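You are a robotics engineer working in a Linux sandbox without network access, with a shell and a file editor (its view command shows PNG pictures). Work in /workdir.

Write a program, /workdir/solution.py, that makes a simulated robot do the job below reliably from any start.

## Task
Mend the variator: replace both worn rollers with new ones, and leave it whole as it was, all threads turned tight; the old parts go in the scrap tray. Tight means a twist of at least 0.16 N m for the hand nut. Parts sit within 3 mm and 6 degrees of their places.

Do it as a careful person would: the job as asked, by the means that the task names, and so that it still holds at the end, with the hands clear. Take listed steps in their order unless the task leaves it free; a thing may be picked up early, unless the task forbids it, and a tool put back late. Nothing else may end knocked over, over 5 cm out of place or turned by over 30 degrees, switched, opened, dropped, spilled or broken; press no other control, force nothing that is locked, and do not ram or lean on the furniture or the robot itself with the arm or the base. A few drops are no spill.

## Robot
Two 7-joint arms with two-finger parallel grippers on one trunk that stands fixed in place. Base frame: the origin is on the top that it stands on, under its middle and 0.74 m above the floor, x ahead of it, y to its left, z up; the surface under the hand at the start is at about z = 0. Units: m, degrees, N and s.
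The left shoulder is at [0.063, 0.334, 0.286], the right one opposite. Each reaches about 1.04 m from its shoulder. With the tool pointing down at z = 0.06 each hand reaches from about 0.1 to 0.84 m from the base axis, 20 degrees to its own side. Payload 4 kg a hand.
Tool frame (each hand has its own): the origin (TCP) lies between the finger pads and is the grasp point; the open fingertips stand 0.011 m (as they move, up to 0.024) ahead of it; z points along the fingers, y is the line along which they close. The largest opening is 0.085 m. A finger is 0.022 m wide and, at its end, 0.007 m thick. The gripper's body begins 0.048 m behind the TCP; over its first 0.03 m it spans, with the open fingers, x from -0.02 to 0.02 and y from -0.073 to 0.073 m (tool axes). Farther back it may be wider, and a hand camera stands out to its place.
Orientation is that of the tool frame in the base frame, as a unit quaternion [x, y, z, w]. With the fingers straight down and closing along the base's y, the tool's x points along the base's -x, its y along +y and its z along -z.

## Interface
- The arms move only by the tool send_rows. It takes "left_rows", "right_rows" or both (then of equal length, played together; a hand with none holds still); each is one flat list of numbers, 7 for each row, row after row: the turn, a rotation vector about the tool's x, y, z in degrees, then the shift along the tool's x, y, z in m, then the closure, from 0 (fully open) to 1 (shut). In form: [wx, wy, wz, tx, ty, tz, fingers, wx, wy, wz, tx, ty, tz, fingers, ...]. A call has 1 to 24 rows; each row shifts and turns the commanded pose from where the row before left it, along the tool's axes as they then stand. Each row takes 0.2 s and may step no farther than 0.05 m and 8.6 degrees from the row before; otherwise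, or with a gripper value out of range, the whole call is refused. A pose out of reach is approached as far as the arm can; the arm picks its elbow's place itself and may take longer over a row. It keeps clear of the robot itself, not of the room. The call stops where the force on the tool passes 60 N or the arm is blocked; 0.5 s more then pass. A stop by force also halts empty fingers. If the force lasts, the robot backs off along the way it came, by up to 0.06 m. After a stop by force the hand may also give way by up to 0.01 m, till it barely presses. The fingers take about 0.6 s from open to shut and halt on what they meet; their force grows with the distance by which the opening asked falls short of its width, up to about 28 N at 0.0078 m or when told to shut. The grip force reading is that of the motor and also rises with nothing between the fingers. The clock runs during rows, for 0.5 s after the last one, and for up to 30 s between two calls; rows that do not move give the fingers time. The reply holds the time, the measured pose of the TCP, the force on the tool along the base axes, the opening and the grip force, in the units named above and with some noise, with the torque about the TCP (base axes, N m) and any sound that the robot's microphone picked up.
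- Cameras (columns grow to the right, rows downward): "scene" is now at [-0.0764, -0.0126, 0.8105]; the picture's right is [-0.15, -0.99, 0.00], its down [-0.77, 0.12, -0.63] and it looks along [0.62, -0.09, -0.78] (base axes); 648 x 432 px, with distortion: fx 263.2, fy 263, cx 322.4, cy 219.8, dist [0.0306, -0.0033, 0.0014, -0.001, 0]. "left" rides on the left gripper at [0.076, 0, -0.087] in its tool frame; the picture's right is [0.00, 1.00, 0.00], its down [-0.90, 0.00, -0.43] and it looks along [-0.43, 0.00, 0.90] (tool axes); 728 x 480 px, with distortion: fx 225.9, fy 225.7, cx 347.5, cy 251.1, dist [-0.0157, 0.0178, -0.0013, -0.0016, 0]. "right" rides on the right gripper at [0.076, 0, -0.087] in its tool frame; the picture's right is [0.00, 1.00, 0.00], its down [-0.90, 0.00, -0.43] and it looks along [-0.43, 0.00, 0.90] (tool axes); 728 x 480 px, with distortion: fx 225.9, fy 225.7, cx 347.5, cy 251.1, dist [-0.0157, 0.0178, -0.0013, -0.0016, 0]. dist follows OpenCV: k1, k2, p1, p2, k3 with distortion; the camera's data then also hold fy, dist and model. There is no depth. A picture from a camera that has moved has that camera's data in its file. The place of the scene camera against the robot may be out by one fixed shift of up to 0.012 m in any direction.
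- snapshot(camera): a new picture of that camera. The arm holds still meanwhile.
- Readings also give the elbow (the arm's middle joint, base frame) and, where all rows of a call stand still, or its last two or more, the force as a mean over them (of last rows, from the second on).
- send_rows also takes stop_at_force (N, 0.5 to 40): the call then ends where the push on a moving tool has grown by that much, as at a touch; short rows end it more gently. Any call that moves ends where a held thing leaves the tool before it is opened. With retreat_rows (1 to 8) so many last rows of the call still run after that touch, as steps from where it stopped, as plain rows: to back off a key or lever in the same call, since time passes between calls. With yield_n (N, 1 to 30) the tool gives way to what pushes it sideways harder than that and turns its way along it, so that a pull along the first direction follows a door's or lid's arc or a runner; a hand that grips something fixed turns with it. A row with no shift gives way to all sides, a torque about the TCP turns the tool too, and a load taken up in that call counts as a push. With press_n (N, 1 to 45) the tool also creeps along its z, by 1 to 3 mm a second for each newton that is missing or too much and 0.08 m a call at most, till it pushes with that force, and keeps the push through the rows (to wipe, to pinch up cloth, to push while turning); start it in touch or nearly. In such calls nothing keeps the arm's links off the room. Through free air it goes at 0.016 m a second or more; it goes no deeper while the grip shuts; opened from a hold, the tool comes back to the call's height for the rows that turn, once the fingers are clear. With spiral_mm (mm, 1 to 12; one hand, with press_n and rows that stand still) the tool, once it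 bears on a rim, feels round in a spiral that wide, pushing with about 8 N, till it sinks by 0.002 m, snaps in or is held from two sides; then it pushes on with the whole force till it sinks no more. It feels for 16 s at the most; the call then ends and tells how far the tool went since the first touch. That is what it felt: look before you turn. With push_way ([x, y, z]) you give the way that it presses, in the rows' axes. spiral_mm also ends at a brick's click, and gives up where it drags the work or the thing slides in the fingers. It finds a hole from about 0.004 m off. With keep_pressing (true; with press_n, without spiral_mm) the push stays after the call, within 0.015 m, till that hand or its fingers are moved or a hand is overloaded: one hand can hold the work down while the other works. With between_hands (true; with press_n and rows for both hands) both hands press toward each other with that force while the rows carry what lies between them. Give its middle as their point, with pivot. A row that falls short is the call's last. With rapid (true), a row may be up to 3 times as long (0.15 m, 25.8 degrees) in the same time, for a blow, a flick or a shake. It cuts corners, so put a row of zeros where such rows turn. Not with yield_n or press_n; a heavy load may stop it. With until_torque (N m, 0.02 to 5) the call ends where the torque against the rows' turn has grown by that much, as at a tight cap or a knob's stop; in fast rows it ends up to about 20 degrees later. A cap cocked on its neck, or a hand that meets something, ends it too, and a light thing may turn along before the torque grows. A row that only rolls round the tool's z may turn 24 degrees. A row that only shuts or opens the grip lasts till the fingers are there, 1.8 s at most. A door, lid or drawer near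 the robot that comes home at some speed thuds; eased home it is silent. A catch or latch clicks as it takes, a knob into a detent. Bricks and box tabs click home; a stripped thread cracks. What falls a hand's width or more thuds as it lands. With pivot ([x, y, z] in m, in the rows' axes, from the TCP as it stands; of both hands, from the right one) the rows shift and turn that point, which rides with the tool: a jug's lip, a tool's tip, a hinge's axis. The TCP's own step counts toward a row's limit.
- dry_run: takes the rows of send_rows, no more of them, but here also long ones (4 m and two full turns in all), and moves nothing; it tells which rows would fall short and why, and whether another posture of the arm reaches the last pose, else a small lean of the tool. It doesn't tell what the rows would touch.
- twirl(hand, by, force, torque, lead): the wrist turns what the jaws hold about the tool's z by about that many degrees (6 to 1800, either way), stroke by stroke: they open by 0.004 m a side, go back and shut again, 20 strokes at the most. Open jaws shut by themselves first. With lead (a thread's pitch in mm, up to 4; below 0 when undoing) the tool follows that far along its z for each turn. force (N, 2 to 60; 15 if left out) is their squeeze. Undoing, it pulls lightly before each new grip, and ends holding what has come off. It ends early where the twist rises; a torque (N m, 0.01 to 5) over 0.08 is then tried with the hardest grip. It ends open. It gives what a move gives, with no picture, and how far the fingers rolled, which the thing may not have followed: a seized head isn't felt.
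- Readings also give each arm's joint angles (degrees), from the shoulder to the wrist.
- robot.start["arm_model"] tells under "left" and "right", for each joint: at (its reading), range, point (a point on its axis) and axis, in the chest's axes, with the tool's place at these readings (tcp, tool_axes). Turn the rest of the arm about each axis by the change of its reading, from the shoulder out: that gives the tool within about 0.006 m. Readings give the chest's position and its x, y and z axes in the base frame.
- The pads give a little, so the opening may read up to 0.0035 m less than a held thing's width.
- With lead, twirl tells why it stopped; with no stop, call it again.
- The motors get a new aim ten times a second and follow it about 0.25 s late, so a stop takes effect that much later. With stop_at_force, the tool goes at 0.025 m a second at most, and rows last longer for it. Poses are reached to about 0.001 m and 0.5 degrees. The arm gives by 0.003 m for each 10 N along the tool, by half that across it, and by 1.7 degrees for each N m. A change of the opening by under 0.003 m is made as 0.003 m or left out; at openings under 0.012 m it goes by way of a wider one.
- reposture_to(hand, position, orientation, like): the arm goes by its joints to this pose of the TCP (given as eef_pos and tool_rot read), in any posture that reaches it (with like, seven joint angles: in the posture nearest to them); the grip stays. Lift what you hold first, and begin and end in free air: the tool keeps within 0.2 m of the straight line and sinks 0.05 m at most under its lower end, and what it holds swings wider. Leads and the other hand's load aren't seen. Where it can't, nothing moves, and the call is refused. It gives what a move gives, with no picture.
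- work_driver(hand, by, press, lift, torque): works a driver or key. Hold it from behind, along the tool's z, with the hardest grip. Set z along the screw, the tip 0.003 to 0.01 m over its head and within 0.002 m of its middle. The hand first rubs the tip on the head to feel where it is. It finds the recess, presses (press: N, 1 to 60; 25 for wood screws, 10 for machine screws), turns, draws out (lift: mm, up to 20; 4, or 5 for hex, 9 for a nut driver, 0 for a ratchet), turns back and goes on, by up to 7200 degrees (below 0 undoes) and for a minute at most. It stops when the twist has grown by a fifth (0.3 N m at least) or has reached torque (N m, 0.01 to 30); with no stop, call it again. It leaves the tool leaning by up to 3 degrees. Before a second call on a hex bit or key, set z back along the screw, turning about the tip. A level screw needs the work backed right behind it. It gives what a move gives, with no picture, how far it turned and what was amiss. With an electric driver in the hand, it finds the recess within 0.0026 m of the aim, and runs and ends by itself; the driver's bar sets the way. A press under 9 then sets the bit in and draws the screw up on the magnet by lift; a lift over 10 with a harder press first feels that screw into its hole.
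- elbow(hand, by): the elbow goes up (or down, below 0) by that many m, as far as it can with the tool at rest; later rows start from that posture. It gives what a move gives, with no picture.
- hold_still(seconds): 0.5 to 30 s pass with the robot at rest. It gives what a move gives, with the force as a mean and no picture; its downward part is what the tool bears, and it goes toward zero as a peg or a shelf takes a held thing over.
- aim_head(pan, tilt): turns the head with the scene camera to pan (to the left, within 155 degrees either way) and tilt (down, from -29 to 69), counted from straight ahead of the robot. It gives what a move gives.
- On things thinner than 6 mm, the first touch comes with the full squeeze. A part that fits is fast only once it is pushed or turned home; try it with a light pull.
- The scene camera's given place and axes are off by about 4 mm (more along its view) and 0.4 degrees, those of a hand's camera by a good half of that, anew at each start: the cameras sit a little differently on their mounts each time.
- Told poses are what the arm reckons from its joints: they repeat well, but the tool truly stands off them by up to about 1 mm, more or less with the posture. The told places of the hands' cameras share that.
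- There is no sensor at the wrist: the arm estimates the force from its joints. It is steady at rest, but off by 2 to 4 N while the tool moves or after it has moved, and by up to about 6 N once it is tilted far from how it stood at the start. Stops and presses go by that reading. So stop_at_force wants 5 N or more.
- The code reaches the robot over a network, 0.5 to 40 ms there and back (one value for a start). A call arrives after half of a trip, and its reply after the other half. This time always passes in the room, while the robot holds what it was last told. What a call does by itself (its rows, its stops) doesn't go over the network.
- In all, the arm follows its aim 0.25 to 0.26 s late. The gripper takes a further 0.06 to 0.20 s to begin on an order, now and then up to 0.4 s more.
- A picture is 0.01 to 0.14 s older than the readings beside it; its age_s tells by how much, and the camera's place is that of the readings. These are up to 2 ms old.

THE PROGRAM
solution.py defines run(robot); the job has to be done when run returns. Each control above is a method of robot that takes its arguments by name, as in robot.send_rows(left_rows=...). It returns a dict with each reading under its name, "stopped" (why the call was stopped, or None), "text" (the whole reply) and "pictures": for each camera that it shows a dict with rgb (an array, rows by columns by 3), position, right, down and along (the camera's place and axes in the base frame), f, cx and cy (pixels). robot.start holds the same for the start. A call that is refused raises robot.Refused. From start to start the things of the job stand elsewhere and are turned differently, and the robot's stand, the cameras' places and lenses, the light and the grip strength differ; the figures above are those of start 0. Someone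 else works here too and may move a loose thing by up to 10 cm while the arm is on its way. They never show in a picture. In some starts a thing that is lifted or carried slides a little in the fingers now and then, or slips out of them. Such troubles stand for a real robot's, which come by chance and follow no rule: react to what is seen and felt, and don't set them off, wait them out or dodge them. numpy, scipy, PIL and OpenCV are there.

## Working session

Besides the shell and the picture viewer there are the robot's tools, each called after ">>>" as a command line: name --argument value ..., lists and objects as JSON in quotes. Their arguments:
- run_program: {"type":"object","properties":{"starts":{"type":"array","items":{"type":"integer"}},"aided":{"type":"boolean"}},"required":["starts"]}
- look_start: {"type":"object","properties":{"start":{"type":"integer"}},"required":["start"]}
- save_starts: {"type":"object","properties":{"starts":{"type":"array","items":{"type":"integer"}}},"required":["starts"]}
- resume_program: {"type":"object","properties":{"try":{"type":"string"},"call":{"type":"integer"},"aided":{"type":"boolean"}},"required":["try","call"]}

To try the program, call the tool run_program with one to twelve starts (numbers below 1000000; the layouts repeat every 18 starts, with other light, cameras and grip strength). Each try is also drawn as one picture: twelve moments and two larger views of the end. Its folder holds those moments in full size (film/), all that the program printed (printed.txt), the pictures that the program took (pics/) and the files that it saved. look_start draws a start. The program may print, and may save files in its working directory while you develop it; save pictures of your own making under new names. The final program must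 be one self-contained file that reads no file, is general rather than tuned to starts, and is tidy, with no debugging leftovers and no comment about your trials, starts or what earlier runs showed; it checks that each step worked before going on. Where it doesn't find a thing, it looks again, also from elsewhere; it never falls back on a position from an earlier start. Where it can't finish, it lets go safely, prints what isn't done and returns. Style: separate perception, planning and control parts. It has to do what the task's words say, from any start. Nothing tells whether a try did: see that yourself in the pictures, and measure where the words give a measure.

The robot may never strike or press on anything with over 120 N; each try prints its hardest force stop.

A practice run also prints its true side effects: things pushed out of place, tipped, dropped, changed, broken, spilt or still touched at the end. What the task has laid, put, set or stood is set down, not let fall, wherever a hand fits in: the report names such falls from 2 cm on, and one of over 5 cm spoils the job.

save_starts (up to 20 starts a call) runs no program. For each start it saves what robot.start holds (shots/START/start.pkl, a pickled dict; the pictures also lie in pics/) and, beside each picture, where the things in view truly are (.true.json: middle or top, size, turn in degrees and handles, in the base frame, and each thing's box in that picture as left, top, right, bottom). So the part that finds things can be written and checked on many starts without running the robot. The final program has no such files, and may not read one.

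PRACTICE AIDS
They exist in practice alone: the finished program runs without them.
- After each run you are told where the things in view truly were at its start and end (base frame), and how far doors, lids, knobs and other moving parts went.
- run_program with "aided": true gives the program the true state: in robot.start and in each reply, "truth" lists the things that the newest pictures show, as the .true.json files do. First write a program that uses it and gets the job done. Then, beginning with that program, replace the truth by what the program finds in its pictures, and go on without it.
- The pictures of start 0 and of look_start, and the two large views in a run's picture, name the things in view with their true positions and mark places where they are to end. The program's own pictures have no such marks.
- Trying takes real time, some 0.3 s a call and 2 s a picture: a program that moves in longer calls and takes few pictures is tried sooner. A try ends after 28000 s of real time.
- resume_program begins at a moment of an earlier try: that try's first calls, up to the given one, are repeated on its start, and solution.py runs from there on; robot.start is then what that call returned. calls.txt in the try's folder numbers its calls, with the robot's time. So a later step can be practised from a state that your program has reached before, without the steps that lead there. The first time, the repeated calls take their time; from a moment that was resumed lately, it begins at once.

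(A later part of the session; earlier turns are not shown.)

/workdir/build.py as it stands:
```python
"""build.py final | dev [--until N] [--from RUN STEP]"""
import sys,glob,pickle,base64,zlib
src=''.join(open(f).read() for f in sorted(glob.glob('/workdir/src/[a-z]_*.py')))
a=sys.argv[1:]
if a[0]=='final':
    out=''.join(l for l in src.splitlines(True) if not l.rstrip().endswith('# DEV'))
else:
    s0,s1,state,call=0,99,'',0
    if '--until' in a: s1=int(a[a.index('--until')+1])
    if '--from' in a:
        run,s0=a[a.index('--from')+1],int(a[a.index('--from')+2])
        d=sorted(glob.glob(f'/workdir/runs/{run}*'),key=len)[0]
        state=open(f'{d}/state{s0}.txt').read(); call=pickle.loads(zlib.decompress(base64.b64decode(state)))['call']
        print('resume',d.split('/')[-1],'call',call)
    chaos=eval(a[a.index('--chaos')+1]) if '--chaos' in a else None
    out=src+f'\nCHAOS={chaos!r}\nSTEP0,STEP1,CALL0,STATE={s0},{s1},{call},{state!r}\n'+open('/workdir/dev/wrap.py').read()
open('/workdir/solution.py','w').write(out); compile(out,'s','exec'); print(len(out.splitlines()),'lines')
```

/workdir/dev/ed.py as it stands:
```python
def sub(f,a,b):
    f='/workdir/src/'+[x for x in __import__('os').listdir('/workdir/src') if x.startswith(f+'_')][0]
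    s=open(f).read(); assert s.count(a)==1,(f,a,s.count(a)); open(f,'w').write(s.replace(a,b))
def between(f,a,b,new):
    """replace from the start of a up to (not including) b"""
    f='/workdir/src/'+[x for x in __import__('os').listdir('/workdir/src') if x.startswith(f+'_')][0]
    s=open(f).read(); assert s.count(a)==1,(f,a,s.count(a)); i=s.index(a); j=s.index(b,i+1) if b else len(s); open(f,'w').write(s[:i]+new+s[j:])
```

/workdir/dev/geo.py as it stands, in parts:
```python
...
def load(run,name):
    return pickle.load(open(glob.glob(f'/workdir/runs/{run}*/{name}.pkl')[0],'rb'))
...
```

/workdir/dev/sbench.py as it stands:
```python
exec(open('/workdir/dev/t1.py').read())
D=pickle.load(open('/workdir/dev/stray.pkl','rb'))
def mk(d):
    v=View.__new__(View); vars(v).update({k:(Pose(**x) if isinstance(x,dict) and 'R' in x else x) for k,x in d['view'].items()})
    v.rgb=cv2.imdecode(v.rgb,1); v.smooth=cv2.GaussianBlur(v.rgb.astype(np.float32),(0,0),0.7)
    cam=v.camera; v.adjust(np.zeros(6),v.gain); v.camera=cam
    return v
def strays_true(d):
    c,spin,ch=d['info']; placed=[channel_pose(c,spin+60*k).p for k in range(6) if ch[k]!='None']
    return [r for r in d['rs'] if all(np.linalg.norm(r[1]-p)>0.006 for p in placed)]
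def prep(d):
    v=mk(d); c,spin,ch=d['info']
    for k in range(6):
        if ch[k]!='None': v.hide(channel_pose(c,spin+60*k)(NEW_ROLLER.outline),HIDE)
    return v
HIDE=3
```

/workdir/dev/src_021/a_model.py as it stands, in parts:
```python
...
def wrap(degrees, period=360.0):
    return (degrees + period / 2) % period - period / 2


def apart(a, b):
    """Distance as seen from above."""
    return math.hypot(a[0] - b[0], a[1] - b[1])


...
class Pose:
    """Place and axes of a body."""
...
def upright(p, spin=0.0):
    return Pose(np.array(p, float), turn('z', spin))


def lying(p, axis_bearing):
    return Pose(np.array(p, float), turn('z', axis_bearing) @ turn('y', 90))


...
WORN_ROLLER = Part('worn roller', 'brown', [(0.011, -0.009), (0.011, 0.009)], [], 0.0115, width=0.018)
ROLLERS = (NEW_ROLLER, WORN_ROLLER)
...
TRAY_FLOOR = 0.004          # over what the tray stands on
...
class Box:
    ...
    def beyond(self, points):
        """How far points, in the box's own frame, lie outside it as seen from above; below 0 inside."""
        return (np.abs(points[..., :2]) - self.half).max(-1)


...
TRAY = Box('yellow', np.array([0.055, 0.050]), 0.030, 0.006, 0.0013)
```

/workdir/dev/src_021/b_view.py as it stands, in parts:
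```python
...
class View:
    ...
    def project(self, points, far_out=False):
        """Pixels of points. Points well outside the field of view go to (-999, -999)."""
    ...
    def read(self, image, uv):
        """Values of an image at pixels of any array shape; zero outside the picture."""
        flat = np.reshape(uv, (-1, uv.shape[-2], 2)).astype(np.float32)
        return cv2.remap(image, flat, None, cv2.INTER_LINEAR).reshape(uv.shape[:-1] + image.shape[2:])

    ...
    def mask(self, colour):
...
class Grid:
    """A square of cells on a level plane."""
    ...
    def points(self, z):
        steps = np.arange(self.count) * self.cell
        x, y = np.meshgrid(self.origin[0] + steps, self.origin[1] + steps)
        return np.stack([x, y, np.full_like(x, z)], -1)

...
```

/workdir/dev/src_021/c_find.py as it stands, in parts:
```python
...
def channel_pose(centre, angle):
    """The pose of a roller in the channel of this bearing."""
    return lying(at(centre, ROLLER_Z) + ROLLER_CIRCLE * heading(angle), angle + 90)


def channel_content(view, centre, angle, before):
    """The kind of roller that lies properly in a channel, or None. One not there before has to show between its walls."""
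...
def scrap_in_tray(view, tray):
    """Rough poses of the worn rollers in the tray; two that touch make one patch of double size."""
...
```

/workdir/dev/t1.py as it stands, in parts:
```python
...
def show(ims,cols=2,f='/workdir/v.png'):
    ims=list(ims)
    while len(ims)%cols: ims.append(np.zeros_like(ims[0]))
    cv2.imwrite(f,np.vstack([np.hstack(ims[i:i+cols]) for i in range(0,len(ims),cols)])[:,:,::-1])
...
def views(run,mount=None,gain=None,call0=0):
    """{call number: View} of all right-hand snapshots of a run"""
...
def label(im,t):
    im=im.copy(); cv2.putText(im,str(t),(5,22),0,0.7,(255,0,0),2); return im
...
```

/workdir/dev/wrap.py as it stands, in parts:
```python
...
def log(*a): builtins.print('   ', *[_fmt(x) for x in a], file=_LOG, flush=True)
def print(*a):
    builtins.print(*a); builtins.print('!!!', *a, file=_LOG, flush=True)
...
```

View /workdir/v.png

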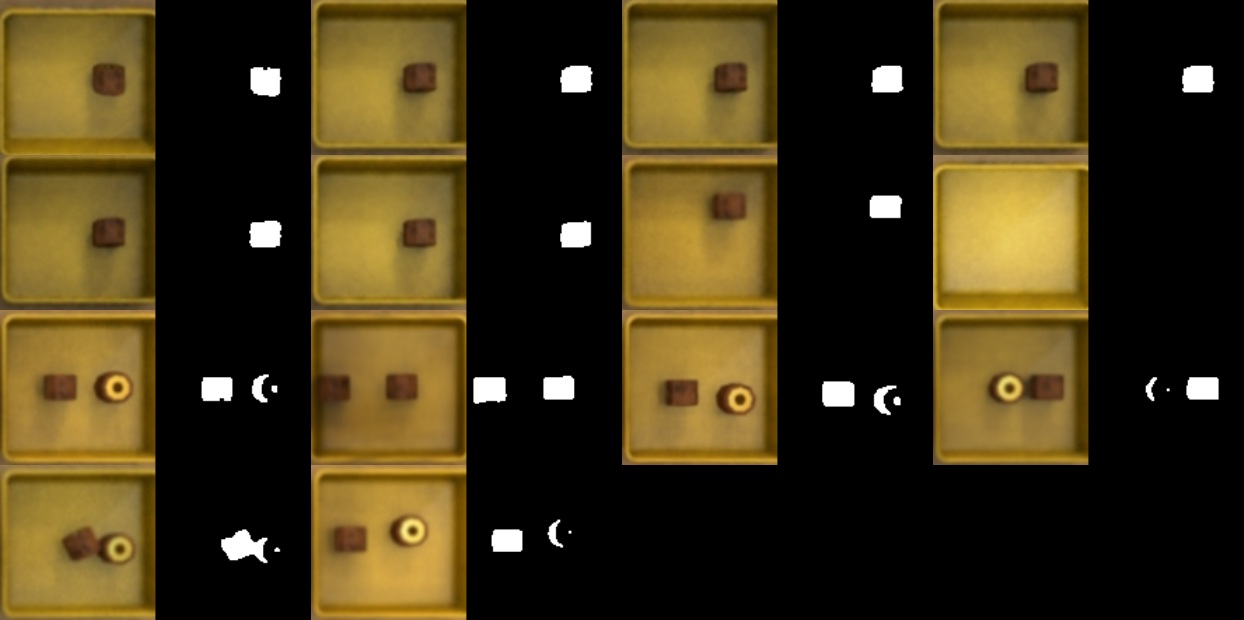

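```bash
cd /workdir; cat > dev/e11.py <<'EOF'
exec(open('dev/ed.py').read())
between('c', 'def scrap_in_tray(', None, '''def scrap_in_tray(view, tray):
    """Rough poses of the worn rollers in the tray. One on end shows a thin sickle; two may make one patch."""
    cells = Grid((0, 0), TRAY.half.max(), 0.001).points(TRAY_FLOOR + WORN_ROLLER.radius)
    brown = (view.read(view.mask('brown'), view.project(tray(cells))) > 0.5) & (TRAY.beyond(cells) < 0)
    brown = cv2.morphologyEx(brown.astype(np.uint8), cv2.MORPH_OPEN, np.ones((2, 2), np.uint8))
    brown = cv2.morphologyEx(brown, cv2.MORPH_CLOSE, np.ones((5, 5), np.uint8))
    found = []
    for patch in cv2.findContours(brown, cv2.RETR_EXTERNAL, cv2.CHAIN_APPROX_NONE)[0]:
        (column, row), _ = cv2.minEnclosingCircle(patch)
        place, square_mm = cells[int(row), int(column)], cv2.contourArea(cv2.convexHull(patch))
        if square_mm > 50 and TRAY.beyond(place) < -0.006:
            log('scrap area', square_mm)  # DEV
            shifts = (0,) if square_mm < 510 else (-0.01, 0.01)
            found += [lying(tray(place + (shift, 0, 0)), tray.spin) for shift in shifts]
    return found
''')
between('c', 'def channel_content(', 'def find_strays', '''def channel_content(view, centre, angle, before):
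    """The kind of roller that lies properly in a channel, or None.

    One that was not there before has to show between the walls, and be longer along them than across.
    """
    roller = upright(channel_pose(centre, angle).p, angle)

    def share(x, y, z):
        """How much of a rectangle, given by its ranges along and across the channel, has the roller's colour."""
        return view.share(part.colour, roller([(a, b, z) for a in np.linspace(*x, 41) for b in np.linspace(*y, 41)]))

    back, band, span = (-0.006, 0.006), (-0.004, 0.004), (-0.016, 0.016)
    for part in ROLLERS:
        on_walls = max(share(back, (y, y), 0.001) for y in (-0.0125, 0.0125)) > 0.5
        crosswise = share(span, band, 0.005) < share(band, span, 0.005) + 0.015
        if share(back, back, 0.007) > 0.6 and (part is before or not (on_walls or crosswise)):
            return part
    return None


''')
EOF
python dev/e11.py; cat > dev/q4.py <<'EOF'
exec(open('/workdir/dev/sbench.py').read())
import time
T=pickle.load(open('/workdir/dev/tray.pkl','rb'))
for d in T:
    v=mk(d); tray=Pose(**d['tray']); f=scrap_in_tray(v,tray)
    err=[round(1000*min(apart(p.p,r[1]) for r in d['rs']),1) for p in f]
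    if len(f)!=len(d['rs']) or max(err+[0])>4: print(d['run'],d['k'],len(d['rs']),len(f),err)
n=0;t=0
for d in D:
    if d['kind']!='read': continue
    v=mk(d); c,spin,ch=d['info']
    for k in range(6):
        angle=spin+60*k; p=channel_pose(c,angle).p
        near=[r for r in d['rs'] if apart(r[1],p)<0.015]
        good=[r for r in near if abs(r[1][2]-0.0935)<0.0021 and abs(wrap(r[3]-angle,180))<12 and apart(r[1],p)<0.006]
        t0=time.time(); got=channel_content(v,c,angle,None); t+=time.time()-t0; n+=1
        if (got is not None)!=bool(good) and near: print(d['run'],d['k'],k,got and got.name,[(r[0],r[1]*1000,r[2],wrap(r[3]-angle,180)) for r in near])
print(n,t/n)
EOF
python dev/q4.py
```

```text
017_start11 224 2 2 [4.1, 3.3]
019_start33 233 2 2 [4.2, 2.8]
019_start35 227 2 2 [4.6, 1.9]
022_start4 157 2 2 [1.5, 4.8]
022_start6 130 2 2 [4.9, 3.4]
022_start7 154 2 2 [1.6, 5.7]
022_start8 129 2 2 [5.7, 9.6]
021_start1 151 2 None [('variator roller', array([ 500., -197.,   93.]), 6, 1.5)]
021_start2 232 3 None [('variator roller', array([ 482., -232.,   93.]), 5, 0.25)]
021_start4 135 0 None [('variator roller', array([ 558., -230.,   93.]), 8, 0.75)]
021_start4 144 0 None [('variator roller', array([ 557., -231.,   94.]), 8, 0.5)]
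021_start4 153 0 None [('variator roller', array([ 558., -231.,   94.]), 9, 0.75)]
021_start4 162 0 None [('variator roller', array([ 558., -230.,   93.]), 11, 0.75)]
021_start4 171 0 None [('variator roller', array([ 558., -230.,   93.]), 11, 0.5)]
021_start4 180 0 None [('variator roller', array([ 558., -231.,   93.]), 11, 0.5)]
021_start4 189 0 None [('variator roller', array([ 558., -231.,   93.]), 11, 0.0)]
021_start4 198 0 None [('variator roller', array([ 557., -232.,   94.]), 23, -0.75)]
022_start4 206 0 None [('variator roller', array([ 557., -232.,   93.]), 11, 0.5)]
022_start6 167 0 None [('variator roller', array([ 558., -230.,   93.]), 9, -0.25)]
022_start7 250 2 None [('variator roller', array([ 504., -197.,   93.]), 11, -2.0)]
022_start8 199 0 None [('variator roller', array([ 557., -227.,   93.]), 12, 0.0)]
3336 0.004922640052059
```

```bash
cd /workdir; python - <<'EOF'
exec(open('dev/ed.py').read())
sub('c','''    def share(x, y, z):
        """How much of a rectangle, given by its ranges along and across the channel, has the roller's colour."""
        return view.share(part.colour, roller([(a, b, z) for a in np.linspace(*x, 41) for b in np.linspace(*y, 41)]))
''','''    def share(colour, x, y, z):
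        """How much of a rectangle, given by its ranges along and across the channel, has a colour."""
        return view.share(colour, roller([(a, b, z) for a in np.linspace(*x, 41) for b in np.linspace(*y, 41)]))
''')
sub('c','''        on_walls = max(share(back, (y, y), 0.001) for y in (-0.0125, 0.0125)) > 0.5
        crosswise = share(span, band, 0.005) < share(band, span, 0.005) + 0.015
        if share(back, back, 0.007) > 0.6 and (part is before or not (on_walls or crosswise)):
''','''        on_walls = max(share(part.colour, back, (y, y), 0.001) for y in (-0.0125, 0.0125)) > 0.5
        crosswise = share(part.colour, span, band, 0.005) < share(part.colour, band, span, 0.005) + 0.015
        if share(part.colour, back, back, 0.007) > 0.6 and (part is before or not (on_walls or crosswise)):
''')
EOF
for d in runs/01[4-9]_* runs/02*; do grep -H -B1 "slipped out" $d/log.txt | grep -v INJECTED | grep -A1 "left the tool" | cut -c1-170 | sed 's/runs\///; s/log.txt//' | awk '{print $1,$2,$3,$4,$5,$6,$7,$8,$9}' ; done | grep -v "^--"
```

```text
016_start5/-158 276.1 send 15 [626.3, -83.7, 188.9] y-90.0 g0.0
016_start5/:!!! Trying again: the washer slipped out of the
017_start10/-178 293.8 send 19 [623.1, -113.9, 147.2] y-89.9 g0.0
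017_start10/:!!! Trying again: the hand nut slipped out of
017_start12/-152 273.3 send 14 [372.9, -123.3, 162.8] y-89.8 g0.0
017_start12/:!!! Trying again: the dust cover slipped out of
017_start12/-190 319.4 send 18 [629.9, -72.3, 163.9] y-90.0 g0.0
017_start12/:!!! Trying again: the hand nut slipped out of
018_start24/-46 132.2 send 12 [614.6, -90.6, 189.4] y-90.0 g0.0
018_start24/:!!! Trying again: the washer slipped out of the
019_start27/-46 122.1 send 4 [519.0, -229.3, 190.8] y-90.2 g9.7
019_start27/:!!! Trying again: the washer slipped out of the
019_start28/-37 110.7 send 17 [628.5, -90.6, 143.5] y-89.8 g0.0
019_start28/:!!! Trying again: the hand nut slipped out of
019_start30/-78 170.5 send 19 [664.2, -144.1, 155.0] y-180.2 g0.0
019_start30/:!!! Trying again: the worn roller slipped out of
019_start34/-66 159.4 send 7 [521.7, -231.7, 189.9] y-89.8 g0.0
019_start34/:!!! Trying again: the ramp plate slipped out of
019_start35/-46 124.4 send 11 [675.1, -147.6, 165.3] y-90.0 g0.0
019_start35/:!!! Trying again: the washer slipped out of the
020_start4/-112 214.7 send 22 [501.6, -266.2, 179.1] y-78.8 g0.0
020_start4/:!!! Trying again: the worn roller slipped out of
022_start6/-150 273.3 send 16 [558.4, -186.0, 201.9] y-173.2 g0.0
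022_start6/:!!! Trying again: the new roller slipped out of
022_start7/-135 249.8 send 3 [478.4, -256.4, 147.5] y-149.7 g0.0
022_start7/:!!! Trying again: the worn roller slipped out of
022_start7/-224 366.9 send 2 [522.5, -171.1, 149.8] y-90.1 g0.0
022_start7/:!!! Trying again: the new roller slipped out of
```

```bash
cd /workdir; rm -rf dev/src_022; cp -r src dev/src_022; python build.py dev --chaos "(0.2,0.2,0.7)"
```

```text
2234 lines
```

>>> run_program --starts '[10,11,12,13,14,15,16,17]' --aided true

```text
start 10: the program ran to its end; ended at 366 s after 206 calls; force stops 0; side effects: none; picture: runs/023_start10/film.png
truly, at the start (base frame, m): fan pulley middle [0.52, -0.23, 0.053], turned 0.0 degrees; sliding pulley middle [0.52, -0.23, 0.089], turned 0.0 degrees; variator roller middle [0.623, -0.229, 0.02], turned -160.0 degrees; variator roller middle [0.685, -0.175, 0.02], turned -143.0 degrees; dust cover middle [0.52, -0.23, 0.116], turned 0.0 degrees; clamp washer middle [0.52, -0.23, 0.14], turned 0.0 degrees; hand nut middle [0.52, -0.23, 0.152], turned 0.0 degrees; scrap top [0.79, -0.08, 0.013], turned 0.0 degrees; variator leaflet middle [0.514, 0.163, 0.133], turned 12.0 degrees; variator board middle [0.52, -0.155, 0.011], turned 0.0 degrees; variator stand middle [0.52, -0.23, 0.082], turned 0.0 degrees
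truly, at the end (base frame, m): fan pulley middle [0.52, -0.23, 0.053], turned -1.0 degrees; sliding pulley middle [0.52, -0.23, 0.089], turned -1.0 degrees; variator roller middle [0.623, -0.229, 0.02], turned -160.0 degrees; variator roller middle [0.685, -0.175, 0.02], turned -143.0 degrees; ramp plate middle [0.52, -0.23, 0.112], turned -1.0 degrees; dust cover middle [0.426, -0.173, 0.075], turned 11.0 degrees; clamp washer middle [0.269, -0.056, 0.012], turned 0.0 degrees; hand nut middle [0.63, -0.091, 0.018], turned -3.0 degrees; scrap top [0.79, -0.08, 0.013], turned 0.0 degrees; variator stand middle [0.52, -0.23, 0.082], turned 0.0 degrees; variator board middle [0.52, -0.155, 0.011], turned 0.0 degrees; variator leaflet middle [0.514, 0.163, 0.133], turned 12.0 degrees
Trying again: the dust cover slipped out of the fingers.
Trying again: the fingers did not get hold of the dust cover.
Trying again: the fingers did not get hold of the dust cover.
Trying again: the fingers did not get hold of the dust cover.
Could not take the dust cover off: there is no room for the dust cover. Not done: take the dust cover off; take the ramp plate off; put the worn rollers in the scrap tray; fit the new rollers; put the ramp plate on; put the dust cover on; put the washer on; screw the hand nut tight; check the whole.

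start 11: the program ran to its end; ended at 201 s after 102 calls; force stops 0; side effects: none; picture: runs/023_start11/film.png
truly, at the start (base frame, m): fan pulley middle [0.52, -0.23, 0.053], turned 0.0 degrees; sliding pulley middle [0.52, -0.23, 0.089], turned 0.0 degrees; variator roller middle [0.633, -0.354, 0.009], turned 0.0 degrees; variator roller middle [0.726, -0.316, 0.02], turned 42.0 degrees; dust cover middle [0.52, -0.23, 0.116], turned 0.0 degrees; clamp washer middle [0.52, -0.23, 0.14], turned 0.0 degrees; hand nut middle [0.52, -0.23, 0.152], turned 0.0 degrees; scrap top [0.79, -0.08, 0.013], turned 0.0 degrees; variator leaflet middle [0.518, 0.148, 0.133], turned 0.0 degrees; variator stand middle [0.52, -0.23, 0.082], turned 0.0 degrees; variator board middle [0.52, -0.155, 0.011], turned 0.0 degrees
truly, at the end (base frame, m): fan pulley middle [0.52, -0.23, 0.053], turned 0.0 degrees; pulley boss middle [0.52, -0.23, 0.088], turned 0.0 degrees; sliding pulley middle [0.52, -0.23, 0.089], turned 0.0 degrees; variator roller middle [0.559, -0.23, 0.093], turned 0.0 degrees; variator roller middle [0.633, -0.354, 0.009], turned 0.0 degrees; variator roller middle [0.501, -0.198, 0.093], turned 120.0 degrees; variator roller middle [0.483, -0.23, 0.093], turned 180.0 degrees; variator roller middle [0.726, -0.316, 0.02], turned 42.0 degrees; variator roller middle [0.539, -0.263, 0.094], turned -60.0 degrees; ramp plate middle [0.521, -0.129, 0.068], turned 1.0 degrees; dust cover middle [0.374, -0.123, 0.029], turned 0.0 degrees; clamp washer middle [0.674, -0.14, 0.012], turned 0.0 degrees; hand nut middle [0.632, -0.09, 0.018], turned -4.0 degrees; worn roller middle [0.539, -0.198, 0.093], turned 60.0 degrees; worn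 roller middle [0.501, -0.264, 0.093], turned -120.0 degrees; scrap top [0.79, -0.08, 0.013], turned 0.0 degrees
Trying again: the ramp plate slipped out of the fingers.
Could not take the ramp plate off: no ramp plate was found. Not done: take the ramp plate off; put the worn rollers in the scrap tray; fit the new rollers; put the ramp plate on; put the dust cover on; put the washer on; screw the hand nut tight; check the whole.

start 12: the program ran to its end; ended at 321 s after 188 calls; force stops 0; side effects: none; picture: runs/023_start12/film.png
truly, at the start (base frame, m): fan pulley middle [0.52, -0.23, 0.053], turned 0.0 degrees; sliding pulley middle [0.52, -0.23, 0.089], turned 0.0 degrees; variator roller middle [0.676, -0.138, 0.021], turned -62.0 degrees; variator roller middle [0.631, -0.346, 0.009], turned -169.0 degrees; dust cover middle [0.52, -0.23, 0.116], turned 0.0 degrees; clamp washer middle [0.52, -0.23, 0.14], turned 0.0 degrees; hand nut middle [0.52, -0.23, 0.152], turned 0.0 degrees; scrap top [0.79, -0.08, 0.013], turned 0.0 degrees; variator leaflet middle [0.586, 0.151, 0.133], turned 2.0 degrees; variator stand middle [0.52, -0.23, 0.082], turned 0.0 degrees; variator board middle [0.52, -0.155, 0.011], turned 0.0 degrees
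truly, at the end (base frame, m): fan pulley middle [0.52, -0.231, 0.053], turned 0.0 degrees; pulley boss middle [0.52, -0.231, 0.088], turned 0.0 degrees; sliding pulley middle [0.52, -0.231, 0.089], turned 0.0 degrees; variator roller middle [0.558, -0.231, 0.094], turned 0.0 degrees; variator roller middle [0.677, -0.14, 0.021], turned -61.0 degrees; variator roller middle [0.5, -0.197, 0.093], turned 120.0 degrees; variator roller middle [0.481, -0.231, 0.093], turned -180.0 degrees; variator roller middle [0.631, -0.346, 0.009], turned -169.0 degrees; variator roller middle [0.539, -0.264, 0.094], turned -60.0 degrees; ramp plate middle [0.503, -0.047, 0.021], turned 11.0 degrees; dust cover middle [0.373, -0.123, 0.029], turned 0.0 degrees; clamp washer middle [0.271, -0.056, 0.012], turned 0.0 degrees; hand nut middle [0.631, -0.071, 0.018], turned -3.0 degrees; worn roller middle [0.54, -0.197, 0.093], turned 60.0 degrees; worn roller middle [0.5, -0.264, 0.093], turned -120.0 degrees; scrap top [0.79, -0.081, 0.013], turned 0.0 degrees
Trying again: the ramp plate slipped out of the fingers.
Trying again: the fingers did not get hold of the ramp plate.
Trying again: the fingers did not get hold of the ramp plate.
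Trying again: the fingers did not get hold of the ramp plate.
Trying again: the fingers did not get hold of the ramp plate.
Trying again: the fingers did not get hold of the ramp plate.
Could not take the ramp plate off: the fingers did not get hold of the ramp plate. Not done: take the ramp plate off; put the worn rollers in the scrap tray; fit the new rollers; put the ramp plate on; put the dust cover on; put the washer on; screw the hand nut tight; check the whole.

start 13: the program ran to its end; ended at 205 s after 104 calls; force stops 0; side effects: va roller on the floor; picture: runs/023_start13/film.png
truly, at the start (base frame, m): fan pulley middle [0.47, -0.23, 0.053], turned 0.0 degrees; sliding pulley middle [0.47, -0.23, 0.089], turned 0.0 degrees; variator roller middle [0.595, -0.308, 0.02], turned -159.0 degrees; variator roller middle [0.358, -0.154, 0.02], turned 132.0 degrees; dust cover middle [0.47, -0.23, 0.116], turned 0.0 degrees; clamp washer middle [0.47, -0.23, 0.14], turned 0.0 degrees; hand nut middle [0.47, -0.23, 0.152], turned 0.0 degrees; scrap top [0.74, -0.08, 0.013], turned 0.0 degrees; variator leaflet middle [0.487, 0.147, 0.133], turned 4.0 degrees
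truly, at the end (base frame, m): fan pulley middle [0.47, -0.23, 0.053], turned 0.0 degrees; sliding pulley middle [0.47, -0.23, 0.089], turned 0.0 degrees; variator roller middle [0.595, -0.308, 0.02], turned -159.0 degrees; variator roller middle [-0.149, 0.249, -0.728], turned -22.0 degrees; ramp plate middle [0.47, -0.23, 0.112], turned 0.0 degrees; dust cover middle [0.393, -0.192, 0.078], turned 12.0 degrees; clamp washer middle [0.618, -0.135, 0.012], turned 0.0 degrees; hand nut middle [0.563, -0.08, 0.018], turned -3.0 degrees; scrap top [0.74, -0.08, 0.013], turned 0.0 degrees; variator leaflet middle [0.487, 0.147, 0.133], turned 4.0 degrees; variator board middle [0.47, -0.155, 0.011], turned 0.0 degrees; variator stand middle [0.47, -0.23, 0.082], turned 0.0 degrees; scrap tray middle [0.74, -0.08, 0.024], turned 0.0 degrees
Trying again: the washer slipped out of the fingers.
Trying again: the dust cover slipped out of the fingers.
Could not take the dust cover off: no dust cover was found. Not done: take the dust cover off; take the ramp plate off; put the worn rollers in the scrap tray; fit the new rollers; put the ramp plate on; put the dust cover on; put the washer on; screw the hand nut tight; check the whole.

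start 14: the program ran to its end; ended at 437 s after 282 calls; force stops 0; side effects: none; picture: runs/023_start14/film.png
truly, at the start (base frame, m): fan pulley middle [0.52, -0.23, 0.053], turned 0.0 degrees; sliding pulley middle [0.52, -0.23, 0.089], turned 0.0 degrees; variator roller middle [0.709, -0.26, 0.02], turned 4.0 degrees; variator roller middle [0.721, -0.16, 0.02], turned -106.0 degrees; dust cover middle [0.52, -0.23, 0.116], turned 0.0 degrees; clamp washer middle [0.52, -0.23, 0.14], turned 0.0 degrees; hand nut middle [0.52, -0.23, 0.152], turned 0.0 degrees; scrap top [0.79, -0.08, 0.013], turned 0.0 degrees; variator stand middle [0.52, -0.23, 0.082], turned 0.0 degrees; variator leaflet middle [0.544, 0.139, 0.133], turned 1.0 degrees
truly, at the end (base frame, m): fan pulley middle [0.52, -0.231, 0.053], turned 0.0 degrees; sliding pulley middle [0.52, -0.231, 0.089], turned 1.0 degrees; variator roller middle [0.502, -0.264, 0.094], turned -121.0 degrees; ramp plate middle [0.52, -0.231, 0.112], turned 1.0 degrees; dust cover middle [0.443, -0.177, 0.077], turned 12.0 degrees; clamp washer middle [0.27, -0.057, 0.012], turned 0.0 degrees; hand nut middle [0.629, -0.096, 0.018], turned -3.0 degrees; worn roller middle [0.812, -0.082, 0.025], turned 0.0 degrees; worn roller middle [0.779, -0.081, 0.022], turned 121.0 degrees; scrap top [0.79, -0.081, 0.013], turned 0.0 degrees; variator leaflet middle [0.544, 0.139, 0.133], turned 1.0 degrees; variator board middle [0.52, -0.155, 0.011], turned 0.0 degrees; variator stand middle [0.52, -0.23, 0.082], turned 0.0 degrees; scrap tray middle [0.79, -0.081, 0.024], turned 0.0 degrees
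Trying again: the worn roller slipped out of the fingers.
Trying again: the fingers did not get hold of the worn roller.
Trying again: the fingers did not get hold of the worn roller.
Trying again: the dust cover slipped out of the fingers.
Could not put the dust cover on: no dust cover was found. Not done: put the dust cover on; put the washer on; screw the hand nut tight; check the whole.

start 15: the program ran to its end; ended at 485 s after 268 calls; force stops 0; side effects: none; picture: runs/023_start15/film.png
truly, at the start (base frame, m): fan pulley middle [0.52, -0.23, 0.053], turned 0.0 degrees; sliding pulley middle [0.52, -0.23, 0.089], turned 0.0 degrees; variator roller middle [0.721, -0.29, 0.02], turned -97.0 degrees; variator roller middle [0.718, -0.226, 0.02], turned -180.0 degrees; dust cover middle [0.52, -0.23, 0.116], turned 0.0 degrees; clamp washer middle [0.52, -0.23, 0.14], turned 0.0 degrees; hand nut middle [0.52, -0.23, 0.152], turned 0.0 degrees; scrap top [0.79, -0.08, 0.013], turned 0.0 degrees; variator leaflet middle [0.516, 0.131, 0.133], turned 0.0 degrees
truly, at the end (base frame, m): fan pulley middle [0.52, -0.231, 0.053], turned 0.0 degrees; sliding pulley middle [0.52, -0.232, 0.089], turned -2.0 degrees; variator roller middle [0.5, -0.265, 0.094], turned -122.0 degrees; variator roller middle [0.541, -0.199, 0.094], turned -122.0 degrees; dust cover middle [0.52, -0.231, 0.116], turned -1.0 degrees; clamp washer middle [0.52, -0.231, 0.14], turned 2.0 degrees; hand nut middle [0.52, -0.231, 0.152], turned 78.0 degrees; worn roller middle [0.816, -0.111, 0.025], turned 7.0 degrees; worn roller middle [0.778, -0.081, 0.024], turned 180.0 degrees; scrap top [0.79, -0.081, 0.013], turned 0.0 degrees; scrap tray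 middle [0.79, -0.081, 0.024], turned 0.0 degrees; variator leaflet middle [0.516, 0.131, 0.133], turned 0.0 degrees; variator board middle [0.52, -0.156, 0.011], turned 0.0 degrees; variator stand middle [0.52, -0.231, 0.082], turned 0.0 degrees
Trying again: the washer slipped out of the fingers.
Trying again: the washer slipped out of the fingers.
The variator is mended.

start 16: the program ran to its end; ended at 575 s after 338 calls; force stops 0; side effects: none; picture: runs/023_start16/film.png
truly, at the start (base frame, m): fan pulley middle [0.52, -0.23, 0.053], turned 0.0 degrees; sliding pulley middle [0.52, -0.23, 0.089], turned 0.0 degrees; variator roller middle [0.65, -0.139, 0.02], turned -60.0 degrees; variator roller middle [0.671, -0.236, 0.02], turned -92.0 degrees; dust cover middle [0.52, -0.23, 0.116], turned 0.0 degrees; clamp washer middle [0.52, -0.23, 0.14], turned 0.0 degrees; hand nut middle [0.52, -0.23, 0.152], turned 0.0 degrees; scrap top [0.79, -0.08, 0.013], turned 0.0 degrees; variator leaflet middle [0.589, 0.163, 0.133], turned 10.0 degrees; variator board middle [0.52, -0.155, 0.011], turned 0.0 degrees
truly, at the end (base frame, m): fan pulley middle [0.519, -0.23, 0.053], turned 0.0 degrees; sliding pulley middle [0.519, -0.231, 0.089], turned 1.0 degrees; variator roller middle [0.537, -0.198, 0.094], turned 61.0 degrees; variator roller middle [0.5, -0.265, 0.094], turned -119.0 degrees; dust cover middle [0.519, -0.231, 0.116], turned 2.0 degrees; clamp washer middle [0.519, -0.231, 0.14], turned 2.0 degrees; hand nut middle [0.519, -0.23, 0.152], turned 82.0 degrees; worn roller middle [0.805, -0.081, 0.025], turned -1.0 degrees; worn roller middle [0.767, -0.081, 0.024], turned 180.0 degrees; scrap top [0.79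, -0.081, 0.013], turned 0.0 degrees; variator leaflet middle [0.589, 0.163, 0.133], turned 10.0 degrees; scrap tray middle [0.79, -0.081, 0.024], turned 0.0 degrees; variator board middle [0.519, -0.155, 0.011], turned 0.0 degrees; variator stand middle [0.519, -0.23, 0.082], turned 0.0 degrees
Trying again: the new roller slipped out of the fingers.
Trying again: the new roller slipped out of the fingers.
Trying again: the fingers did not get hold of the hand nut.
Trying again: the fingers did not get hold of the hand nut.
Trying again: the fingers did not get hold of the hand nut.
The variator is mended.

start 17: the program ran to its end; ended at 466 s after 248 calls; force stops 0; side effects: none; picture: runs/023_start17/film.png
truly, at the start (base frame, m): fan pulley middle [0.52, -0.23, 0.053], turned 0.0 degrees; sliding pulley middle [0.52, -0.23, 0.089], turned 0.0 degrees; variator roller middle [0.679, -0.307, 0.02], turned -95.0 degrees; variator roller middle [0.704, -0.23, 0.02], turned -99.0 degrees; dust cover middle [0.52, -0.23, 0.116], turned 0.0 degrees; clamp washer middle [0.52, -0.23, 0.14], turned 0.0 degrees; hand nut middle [0.52, -0.23, 0.152], turned 0.0 degrees; scrap top [0.79, -0.08, 0.013], turned 0.0 degrees; variator leaflet middle [0.497, 0.158, 0.133], turned 10.0 degrees; variator stand middle [0.52, -0.23, 0.082], turned 0.0 degrees; variator board middle [0.52, -0.155, 0.011], turned 0.0 degrees; scrap tray middle [0.79, -0.08, 0.024], turned 0.0 degrees
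truly, at the end (base frame, m): fan pulley middle [0.519, -0.229, 0.053], turned 1.0 degrees; sliding pulley middle [0.519, -0.228, 0.089], turned -2.0 degrees; variator roller middle [0.5, -0.26, 0.094], turned 59.0 degrees; variator roller middle [0.539, -0.196, 0.094], turned 58.0 degrees; dust cover middle [0.519, -0.229, 0.116], turned 0.0 degrees; clamp washer middle [0.52, -0.229, 0.14], turned -1.0 degrees; hand nut middle [0.519, -0.229, 0.152], turned 77.0 degrees; worn roller middle [0.799, -0.08, 0.025], turned 2.0 degrees; worn roller middle [0.766, -0.085, 0.022], turned -174.0 degrees; scrap top [0.79, -0.08, 0.013], turned 0.0 degrees; scrap tray middle [0.79, -0.08, 0.024], turned 0.0 degrees; variator leaflet middle [0.497, 0.158, 0.133], turned 10.0 degrees; variator board middle [0.52, -0.154, 0.011], turned 0.0 degrees; variator stand middle [0.519, -0.229, 0.082], turned 0.0 degrees
Trying again: the worn roller slipped out of the fingers.
Trying again: the worn roller slipped out of the fingers.
Trying again: the new roller slipped out of the fingers.
The variator is mended.
```

```bash
cd /workdir; for s in 10 11 12 13 14; do echo "## $s"; grep -n -A14 "INJECTED drop of \(dust\|ramp\)" runs/023_start$s/log.txt | cut -c1-200 | head -16; done
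```

```text
## 10
90:58 143.9 send 9  [412.9, -151.0, 222.4] y-90.0 g0.0 F[0.2, 0.7, -1.4] Tz0.12 j-29,52  INJECTED drop of dust cover at row 4
91-!!! Trying again: the dust cover slipped out of the fingers.
92-59 145.0 send 1  [412.9, -151.0, 222.4] y-90.0 g31.9 F[0.1, 0.7, -1.4] Tz0.13 j-29,52  
93-60 145.9 send 2  [413.4, -150.6, 242.3] y-90.0 g31.9 F[0.9, 1.2, -0.8] Tz0.06 j-30,53  
94-61 147.5 send 5  [520.9, -227.7, 204.7] y-90.0 g42.0 F[-0.2, 0.9, 0.0] Tz0.08 j-25,66  
95-62 snap 
96-      T fan pulley [520, -230, 53] yaw -1.0 tilt 0
97-      T sliding pulley [520, -230, 89] yaw -1.0 tilt 0
98-      T ramp plate [520, -230, 112] yaw -1.0 tilt 0
99-      T dust cover [421, -170, 74] yaw 8.0 tilt 44
100-    variator <[519.4, -227.7, 66.1] ax[-0.0, 0.0] sp0.0> [519.9, -227.5]
101-    is_on dust cover <[518.5, -230.0, 96.3] ax[-0.4, -0.2] sp-0.0> 0.2319 0.1539
102-63 151.0 send 15  [520.3, -226.0, 205.1] y-189.8 g42.0 F[0.5, 1.3, -1.4] Tz0.2 j-1,-23  
103-64 snap 
104-    variator <[519.4, -228.5, 66.0] ax[-0.0, -0.0] sp0.0> [519.9, -228.8]
## 11
105:67 155.2 send 6  [517.9, -168.8, 203.6] y-89.7 g0.0 F[0.3, 0.2, 0.5] Tz0.02 j-25,59  INJECTED drop of ramp plate at row 1
106-!!! Trying again: the ramp plate slipped out of the fingers.
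107-68 156.4 send 1  [517.9, -168.8, 203.6] y-89.7 g32.0 F[0.3, 0.1, 0.6] Tz0.01 j-25,59  
108-69 157.3 send 2  [517.8, -169.1, 224.4] y-89.7 g32.0 F[1.4, 0.0, -0.5] Tz-0.02 j-26,60  
109-70 158.4 send 3  [521.2, -229.8, 205.8] y-90.2 g44.1 F[1.4, -1.5, -0.2] Tz0.02 j-25,66  
110-71 snap 
111-      T pulley boss [520, -230, 88] yaw 0.0 tilt 0
112-      T variator roller [559, -230, 93] yaw 0.0 tilt 7
113-      T variator roller [501, -198, 93] yaw 120.0 tilt 4
114-      T variator roller [483, -230, 93] yaw 180.0 tilt 8
115-      T variator roller [539, -263, 94] yaw -60.0 tilt 11
116-      T ramp plate [521, -129, 68] yaw 1.0 tilt 57
117-      T worn roller [539, -198, 93] yaw 60.0 tilt 6
118-      T worn roller [501, -264, 93] yaw -120.0 tilt 8
119-    variator <[521.3, -229.4, 65.9] ax[0.0, 0.0] sp-0.0> [521.5, -228.9]
## 12
## 13
112:69 160.7 send 8  [371.3, -177.5, 221.1] y-90.0 g0.0 F[0.3, -1.0, -0.8] Tz-0.08 j-45,50  INJECTED drop of dust cover at row 3 heard: thud
113-!!! Trying again: the dust cover slipped out of the fingers.
114-70 161.8 send 1  [371.3, -177.5, 221.1] y-90.0 g32.0 F[0.2, -0.9, -0.8] Tz-0.08 j-45,50  
115-71 162.7 send 2  [371.2, -177.7, 241.1] y-90.0 g32.0 F[0.8, 0.0, 0.0] Tz-0.22 j-46,51  
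116-72 164.0 send 4  [472.3, -231.1, 204.6] y-90.0 g42.0 F[-0.2, -0.2, -0.3] Tz-0.19 j-41,57  
117-73 snap 
118-      T variator roller [-149, 249, -728] yaw -22.0 tilt 73
119-      T ramp plate [470, -230, 112] yaw 0.0 tilt 0
120-      T dust cover [393, -192, 78] yaw 12.0 tilt 52
121-    variator <[471.4, -230.7, 66.0] ax[-0.0, 0.0] sp-0.0> [471.7, -230.5]
122-    is_on dust cover <[471.2, -233.2, 96.1] ax[-0.2, -0.4] sp-0.0> 0.1739 0.3117
123-74 167.6 send 15  [471.7, -230.1, 205.5] y-189.9 g42.0 F[0.7, -0.8, 0.4] Tz-0.25 j-15,-30  
124-75 snap 
125-76 168.8 send 3  [397.1, -218.0, 203.1] y-189.9 g42.0 F[-0.6, -0.9, 0.8] Tz-0.21 j-17,-34  
126-77 snap 
## 14
468:251 394.4 send 14  [455.5, -186.5, 222.4] y-89.8 g0.0 F[-0.3, 1.0, 0.4] Tz-0.05 j-9,67  INJECTED drop of dust cover at row 9
469-!!! Trying again: the dust cover slipped out of the fingers.
470-252 395.5 send 1  [455.4, -186.4, 222.3] y-89.8 g32.0 F[-0.3, 0.9, 0.4] Tz-0.05 j-9,67  
471-253 396.4 send 2  [455.6, -185.9, 243.0] y-89.8 g32.0 F[0.5, 1.1, -1.1] Tz-0.03 j-9,67  
472-254 397.7 send 4  [519.2, -231.4, 204.6] y-89.8 g41.9 F[0.4, 0.5, -0.4] Tz0.07 j-7,75  
473-255 snap 
474-      T variator roller [502, -264, 94] yaw -121.0 tilt 13
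475-      T dust cover [443, -177, 77] yaw 12.0 tilt 50
476-    variator <[518.9, -232.0, 66.0] ax[0.0, -0.0] sp0.0> [518.9, -231.3]
477-    is_on dust cover <[518.5, -234.5, 96.1] ax[-0.1, -0.3] sp-0.0> 0.1418 0.2695
478-256 401.3 send 15  [518.3, -230.8, 204.8] y-190.3 g41.9 F[0.7, 0.8, -1.0] Tz0.12 j18,-14  
479-257 snap 
480-    variator <[519.4, -232.2, 65.9] ax[-0.0, -0.0] sp-0.0> [519.3, -231.6]
481-    is_on dust cover <[516.9, -231.8, 95.1] ax[-0.6, 0.1] sp0.0> 0.2647 0.275
482-258 402.9 send 5  [380.6, -172.6, 213.1] y-189.9 g41.9 F[0.9, 0.7, -0.5] Tz0.14 j15,-31  
```

```bash
cd /workdir; grep -n -B3 -A42 "ramp plate slipped" runs/023_start12/log.txt | cut -c1-220 | grep -v "^[0-9]*-      T \(variator\|worn\|pulley\)"; echo; grep -n -B12 -A3 "did not get hold of the hand nut" runs/023_start16/log.txt | cut -c1-200 | head -50
```

```text
112-67 153.9 send 7  [518.4, -231.3, 203.8] y-90.0 g30.0 F[1.2, -1.5, -3.1] Tz0.03 j-26,66  
113-    lay ramp plate T<[510.2, -81.7, 45.2] y-90.0 l-0.1>
114-68 155.3 send 10  [511.2, -96.8, 202.7] y-90.0 g0.0 F[1.8, 0.0, 1.6] Tz0.18 j-25,50  stopped in row 5 (right hand): the held thing left the tool; the comma
115:!!! Trying again: the ramp plate slipped out of the fingers.
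116-69 156.2 send 1  [511.2, -96.9, 202.6] y-90.0 g32.0 F[1.7, -0.4, 1.4] Tz0.16 j-25,50  
117-70 157.1 send 2  [511.1, -96.9, 222.8] y-90.0 g32.0 F[0.6, -1.4, 0.3] Tz0.1 j-26,51  
118-71 158.6 send 5  [518.6, -231.6, 205.1] y-90.0 g44.0 F[0.8, -0.2, 0.8] Tz0.09 j-25,66  
119-72 snap 
125-      T ramp plate [503, -47, 21] yaw 11.0 tilt 180
128-    variator <[519.5, -230.9, 66.0] ax[0.0, 0.0] sp-0.0> [519.6, -231.0]
129-73 162.2 send 15  [519.5, -230.2, 204.8] y-190.1 g44.0 F[2.5, -1.3, 0.1] Tz0.13 j-1,-22  
130-74 snap 
131-    variator <[519.6, -231.1, 66.1] ax[0.0, 0.0] sp0.0> [519.6, -231.3]
132-75 164.0 send 6  [436.5, -83.0, 213.1] y-189.9 g44.0 F[3.6, -0.1, 0.9] Tz0.06 j-3,-44  
133-76 snap 
134-    loose ramp plate [[<[510.1, -47.6, 9.0] ax[0.0, 0.0] sp0.0> 0] [<[502.7, -48.3, 31.1] ax[0.8, -1.4] sp0.0> 0.6603] [<[502.7, -48.3, 31.4] ax[0.8, -1.0] sp0.0> 0.6603] [<[502.8, -48.3, 31.0] ax[0.9, -1.6] sp0.0> 0
135-    search ramp plate [<[502.8, -48.3, 31.0] ax[0.9, -1.6] sp0.0>]
136-    pick ramp plate <[502.8, -48.3, 31.0] ax[0.9, -1.6] sp0.0> G(T<[502.8, -48.3, 67.5] y-90.0 l0.0> cost=0)
137-77 168.1 send 15  [503.2, -48.7, 112.0] y-89.8 g44.0 F[0.9, -1.9, 2.2] Tz0.13 j-26,41 cpu0.6 
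138-78 snap 
139-    loose ramp plate [[<[503.1, -48.5, 9.0] ax[-0.0, -0.0] sp-0.0> 0.2057] [<[502.6, -48.0, 32.1] ax[0.2, 0.6] sp-0.0> 0.6153] [<[502.6, -48.0, 32.1] ax[0.1, 0.7] sp-0.0> 0.608] [<[502.6, -48.0, 32.0] ax[0.2, 0.6] sp
140-    pick ramp plate <[502.6, -48.0, 32.0] ax[0.2, 0.6] sp0.0> G(T<[502.6, -48.0, 68.5] y-90.0 l0.0> cost=0)
141-79 169.0 send 1  [502.5, -48.1, 90.5] y-89.8 g44.0 F[2.2, -1.1, 0.8] Tz0.01 j-25,40  
142-80 170.5 send 5 stop_=6.0 [502.2, -48.0, 67.7] y-90.0 g44.0 F[-0.1, -0.7, 1.3] Tz0.16 j-24,40  
143-81 172.0 send 1  [502.9, -47.8, 68.3] y-89.8 g0.0 F[0.5, 0.1, 2.1] Tz0.09 j-24,40  
144-!!! Trying again: the fingers did not get hold of the ramp plate.
145-82 173.1 send 1  [502.9, -47.8, 68.2] y-89.8 g32.0 F[0.4, 0.2, 2.1] Tz0.09 j-24,40  
146-83 174.2 send 3  [503.0, -48.0, 88.7] y-90.0 g32.0 F[1.4, -1.8, 1.5] Tz-0.11 j-25,41  
147-    pick ramp plate <[502.6, -48.0, 32.0] ax[0.2, 0.6] sp0.0> G(T<[502.6, -48.0, 68.5] y-45.0 l0.0> cost=2)
148-84 176.4 send 8  [502.6, -47.9, 113.9] y-45.3 g44.0 F[0.1, -0.4, 0.3] Tz-0.17 j-37,78  
149-85 snap 
150-    loose ramp plate [[<[504.8, -48.2, 9.0] ax[0.0, -0.0] sp-0.0> 0.1844] [<[502.3, -47.2, 27.3] ax[2.6, -6.5] sp0.1> 0.346] [<[503.2, -47.0, 22.1] ax[-2.9, -10.3] sp-0.3> 0.3357] [<[501.8, -47.8, 23.5] ax[4.0, -26.3
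151-86 178.3 send 6  [565.0, -151.1, 212.6] y-45.2 g44.0 F[1.3, -0.5, -0.4] Tz0.13 j-40,96  
152-87 snap 
153-    loose ramp plate [[<[494.9, -320.5, 9.0] ax[0.0, 0.0] sp0.0> 0]]
154-    search ramp plate []
155-88 180.8 send 7  [659.2, -152.5, 271.8] y-89.8 g44.0 F[-0.4, -0.2, 0.5] Tz-0.04 j-28,65 cpu0.5 
156-89 snap 
157-    loose ramp plate [[<[445.4, -293.7, 9.0] ax[-0.0, -0.0] sp-0.0> 0.4875] [<[503.9, -47.2, 20.7] ax[-8.3, 4.1] sp0.3> 0.38] [<[505.8, -47.9, 25.1] ax[-9.8, 4.1] sp0.4> 0.3762]]

377-      T worn roller [767, -80, 24] yaw 180.0 tilt 11
378-    variator <[518.2, -230.9, 95.8] ax[0.0, 0.0] sp-0.0> [518.4, -230.5]
379-    is_on washer <[518.5, -230.6, 137.0] ax[0.1, -0.0] sp0.0> 0.8953 0.9876
380-=== step 10 screw the hand nut tight (after call 214)
381-    pick hand nut <[622.9, -56.4, 9.0] ax[0.0, -0.0] sp-82.0> G(T<[622.9, -56.4, 33.5] y-90.0 l0.0> cost=0)
382-215 363.8 send 9  [623.0, -56.1, 78.2] y-90.1 g50.7 F[0.5, 1.9, -1.0] Tz-0.03 j-9,59  
383-216 snap 
384-      T hand nut [620, -61, 18] yaw -3.0 tilt 0
385-    pick hand nut <[621.4, -59.0, 9.0] ax[-0.0, 0.0] sp-0.0> G(T<[621.4, -59.0, 33.5] y-90.0 l0.0> cost=0)
386-217 364.8 send 1  [621.1, -59.3, 55.5] y-90.1 g50.7 F[-0.8, 1.8, -0.9] Tz-0.16 j-9,59  
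387-218 366.3 send 5 stop_=6.0 [621.3, -59.0, 32.8] y-90.0 g50.7 F[0.7, -0.3, -1.5] Tz-0.15 j-9,59  
388-219 367.7 send 1  [620.3, -58.9, 32.9] y-90.0 g0.0 F[0.0, 0.0, -1.3] Tz-0.12 j-9,59  
389:!!! Trying again: the fingers did not get hold of the hand nut.
390-220 368.8 send 1  [620.3, -59.0, 32.8] y-90.0 g32.1 F[0.5, -0.4, -1.2] Tz-0.12 j-9,59  
391-221 369.9 send 3  [620.6, -59.0, 53.5] y-90.0 g32.1 F[-1.2, -0.5, -1.8] Tz-0.12 j-9,59  
392-    pick hand nut <[621.4, -59.0, 9.0] ax[-0.0, 0.0] sp-0.0> G(T<[621.4, -59.0, 33.5] y-45.0 l0.0> cost=2)
393-222 372.1 send 8  [620.9, -59.4, 78.0] y-44.8 g50.1 F[-0.4, 1.0, -0.4] Tz-0.14 j-20,98  
394-223 snap 
395-      T hand nut [573, -123, 18] yaw -2.0 tilt 0
396-    pick hand nut <[572.5, -123.9, 9.0] ax[-0.0, 0.0] sp0.0> G(T<[572.5, -123.9, 33.5] y-105.0 l0.0> cost=1)
397-224 374.5 send 9  [572.2, -124.0, 77.9] y-105.1 g50.1 F[0.8, -1.1, -0.4] Tz-0.17 j-6,49  
398-225 snap 
399-    pick hand nut <[572.5, -123.7, 9.0] ax[-0.0, -0.0] sp-0.0> G(T<[572.5, -123.7, 33.5] y-105.0 l0.0> cost=1)
400-226 375.4 send 1  [572.1, -123.0, 55.5] y-105.0 g50.1 F[-0.2, -0.7, -1.5] Tz-0.08 j-5,49  
401-227 377.1 send 5 stop_=6.0 [573.4, -124.0, 39.7] y-105.0 g50.1 F[1.3, 1.0, 0.5] Tz-0.03 j-5,49  stopped in row 5 (right hand): the force on the tool changed by as muc
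402:!!! Trying again: the fingers did not get hold of the hand nut.
403-228 378.0 send 1  [572.4, -123.9, 40.0] y-105.0 g57.9 F[1.9, 0.7, 0.3] Tz0.0 j-5,49  
404-229 379.1 send 3  [572.7, -124.1, 59.9] y-105.0 g57.9 F[2.2, 1.5, -0.5] Tz-0.07 j-6,49  
405-    pick hand nut <[572.5, -123.7, 9.0] ax[-0.0, -0.0] sp-0.0> G(T<[577.4, -118.7, 33.5] y-135.0 l0.0> cost=32)
406-230 380.9 send 6  [576.3, -118.6, 78.7] y-135.0 g50.1 F[-0.9, 2.9, -0.1] Tz-0.2 j2,24  
407-231 snap 
408-      T variator roller [537, -198, 93] yaw 61.0 tilt 11
409-      T variator roller [501, -264, 93] yaw -119.0 tilt 11
410-      T dust cover [519, -230, 116] yaw 1.0 tilt 0
411-      T clamp washer [519, -230, 140] yaw 1.0 tilt 0
412-    pick hand nut <[572.3, -123.9, 9.0] ax[-0.0, 0.0] sp0.0> G(T<[577.2, -118.9, 33.5] y-135.0 l0.0> cost=32)
413-232 381.8 send 1  [577.1, -119.4, 56.0] y-135.0 g50.1 F[0.2, 0.4, -0.4] Tz-0.26 j2,24  
414-233 383.6 send 5 stop_=6.0 [577.5, -119.2, 39.4] y-135.0 g50.1 F[1.0, 2.1, -0.4] Tz-0.08 j2,24  stopped in row 5 (right hand): the force on the tool changed by as muc
415:!!! Trying again: the fingers did not get hold of the hand nut.
416-234 384.5 send 1  [576.5, -118.8, 39.6] y-135.0 g57.9 F[1.2, 1.4, -1.1] Tz-0.09 j2,24  
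417-235 385.4 send 2  [576.6, -119.0, 58.8] y-135.0 g57.9 F[0.9, 0.4, -3.3] Tz-0.01 j2,24  
418-    pick hand nut <[572.3, -123.9, 9.0] ax[-0.0, 0.0] sp0.0> G(T<[570.9, -118.7, 35.4] y-75.0 l-14.0> cost=115)
```

```bash
cd /workdir; cat > dev/q1.py <<'EOF'
exec(open('/workdir/dev/t1.py').read())
ims=[]
for run,n in (('023_start10',62),('023_start11',71),('023_start13',77),('023_start14',255)):
    V=views(run); ks=sorted(k for k in V if k>=n)
    for k in (ks[0],ks[2]):
        ims.append(label(cv2.resize(V[k].rgb,None,fx=0.85,fy=0.85,interpolation=cv2.INTER_AREA),f'{run} {k}'))
show(ims)
EOF
python dev/q1.py
```

```text
(no output)
```

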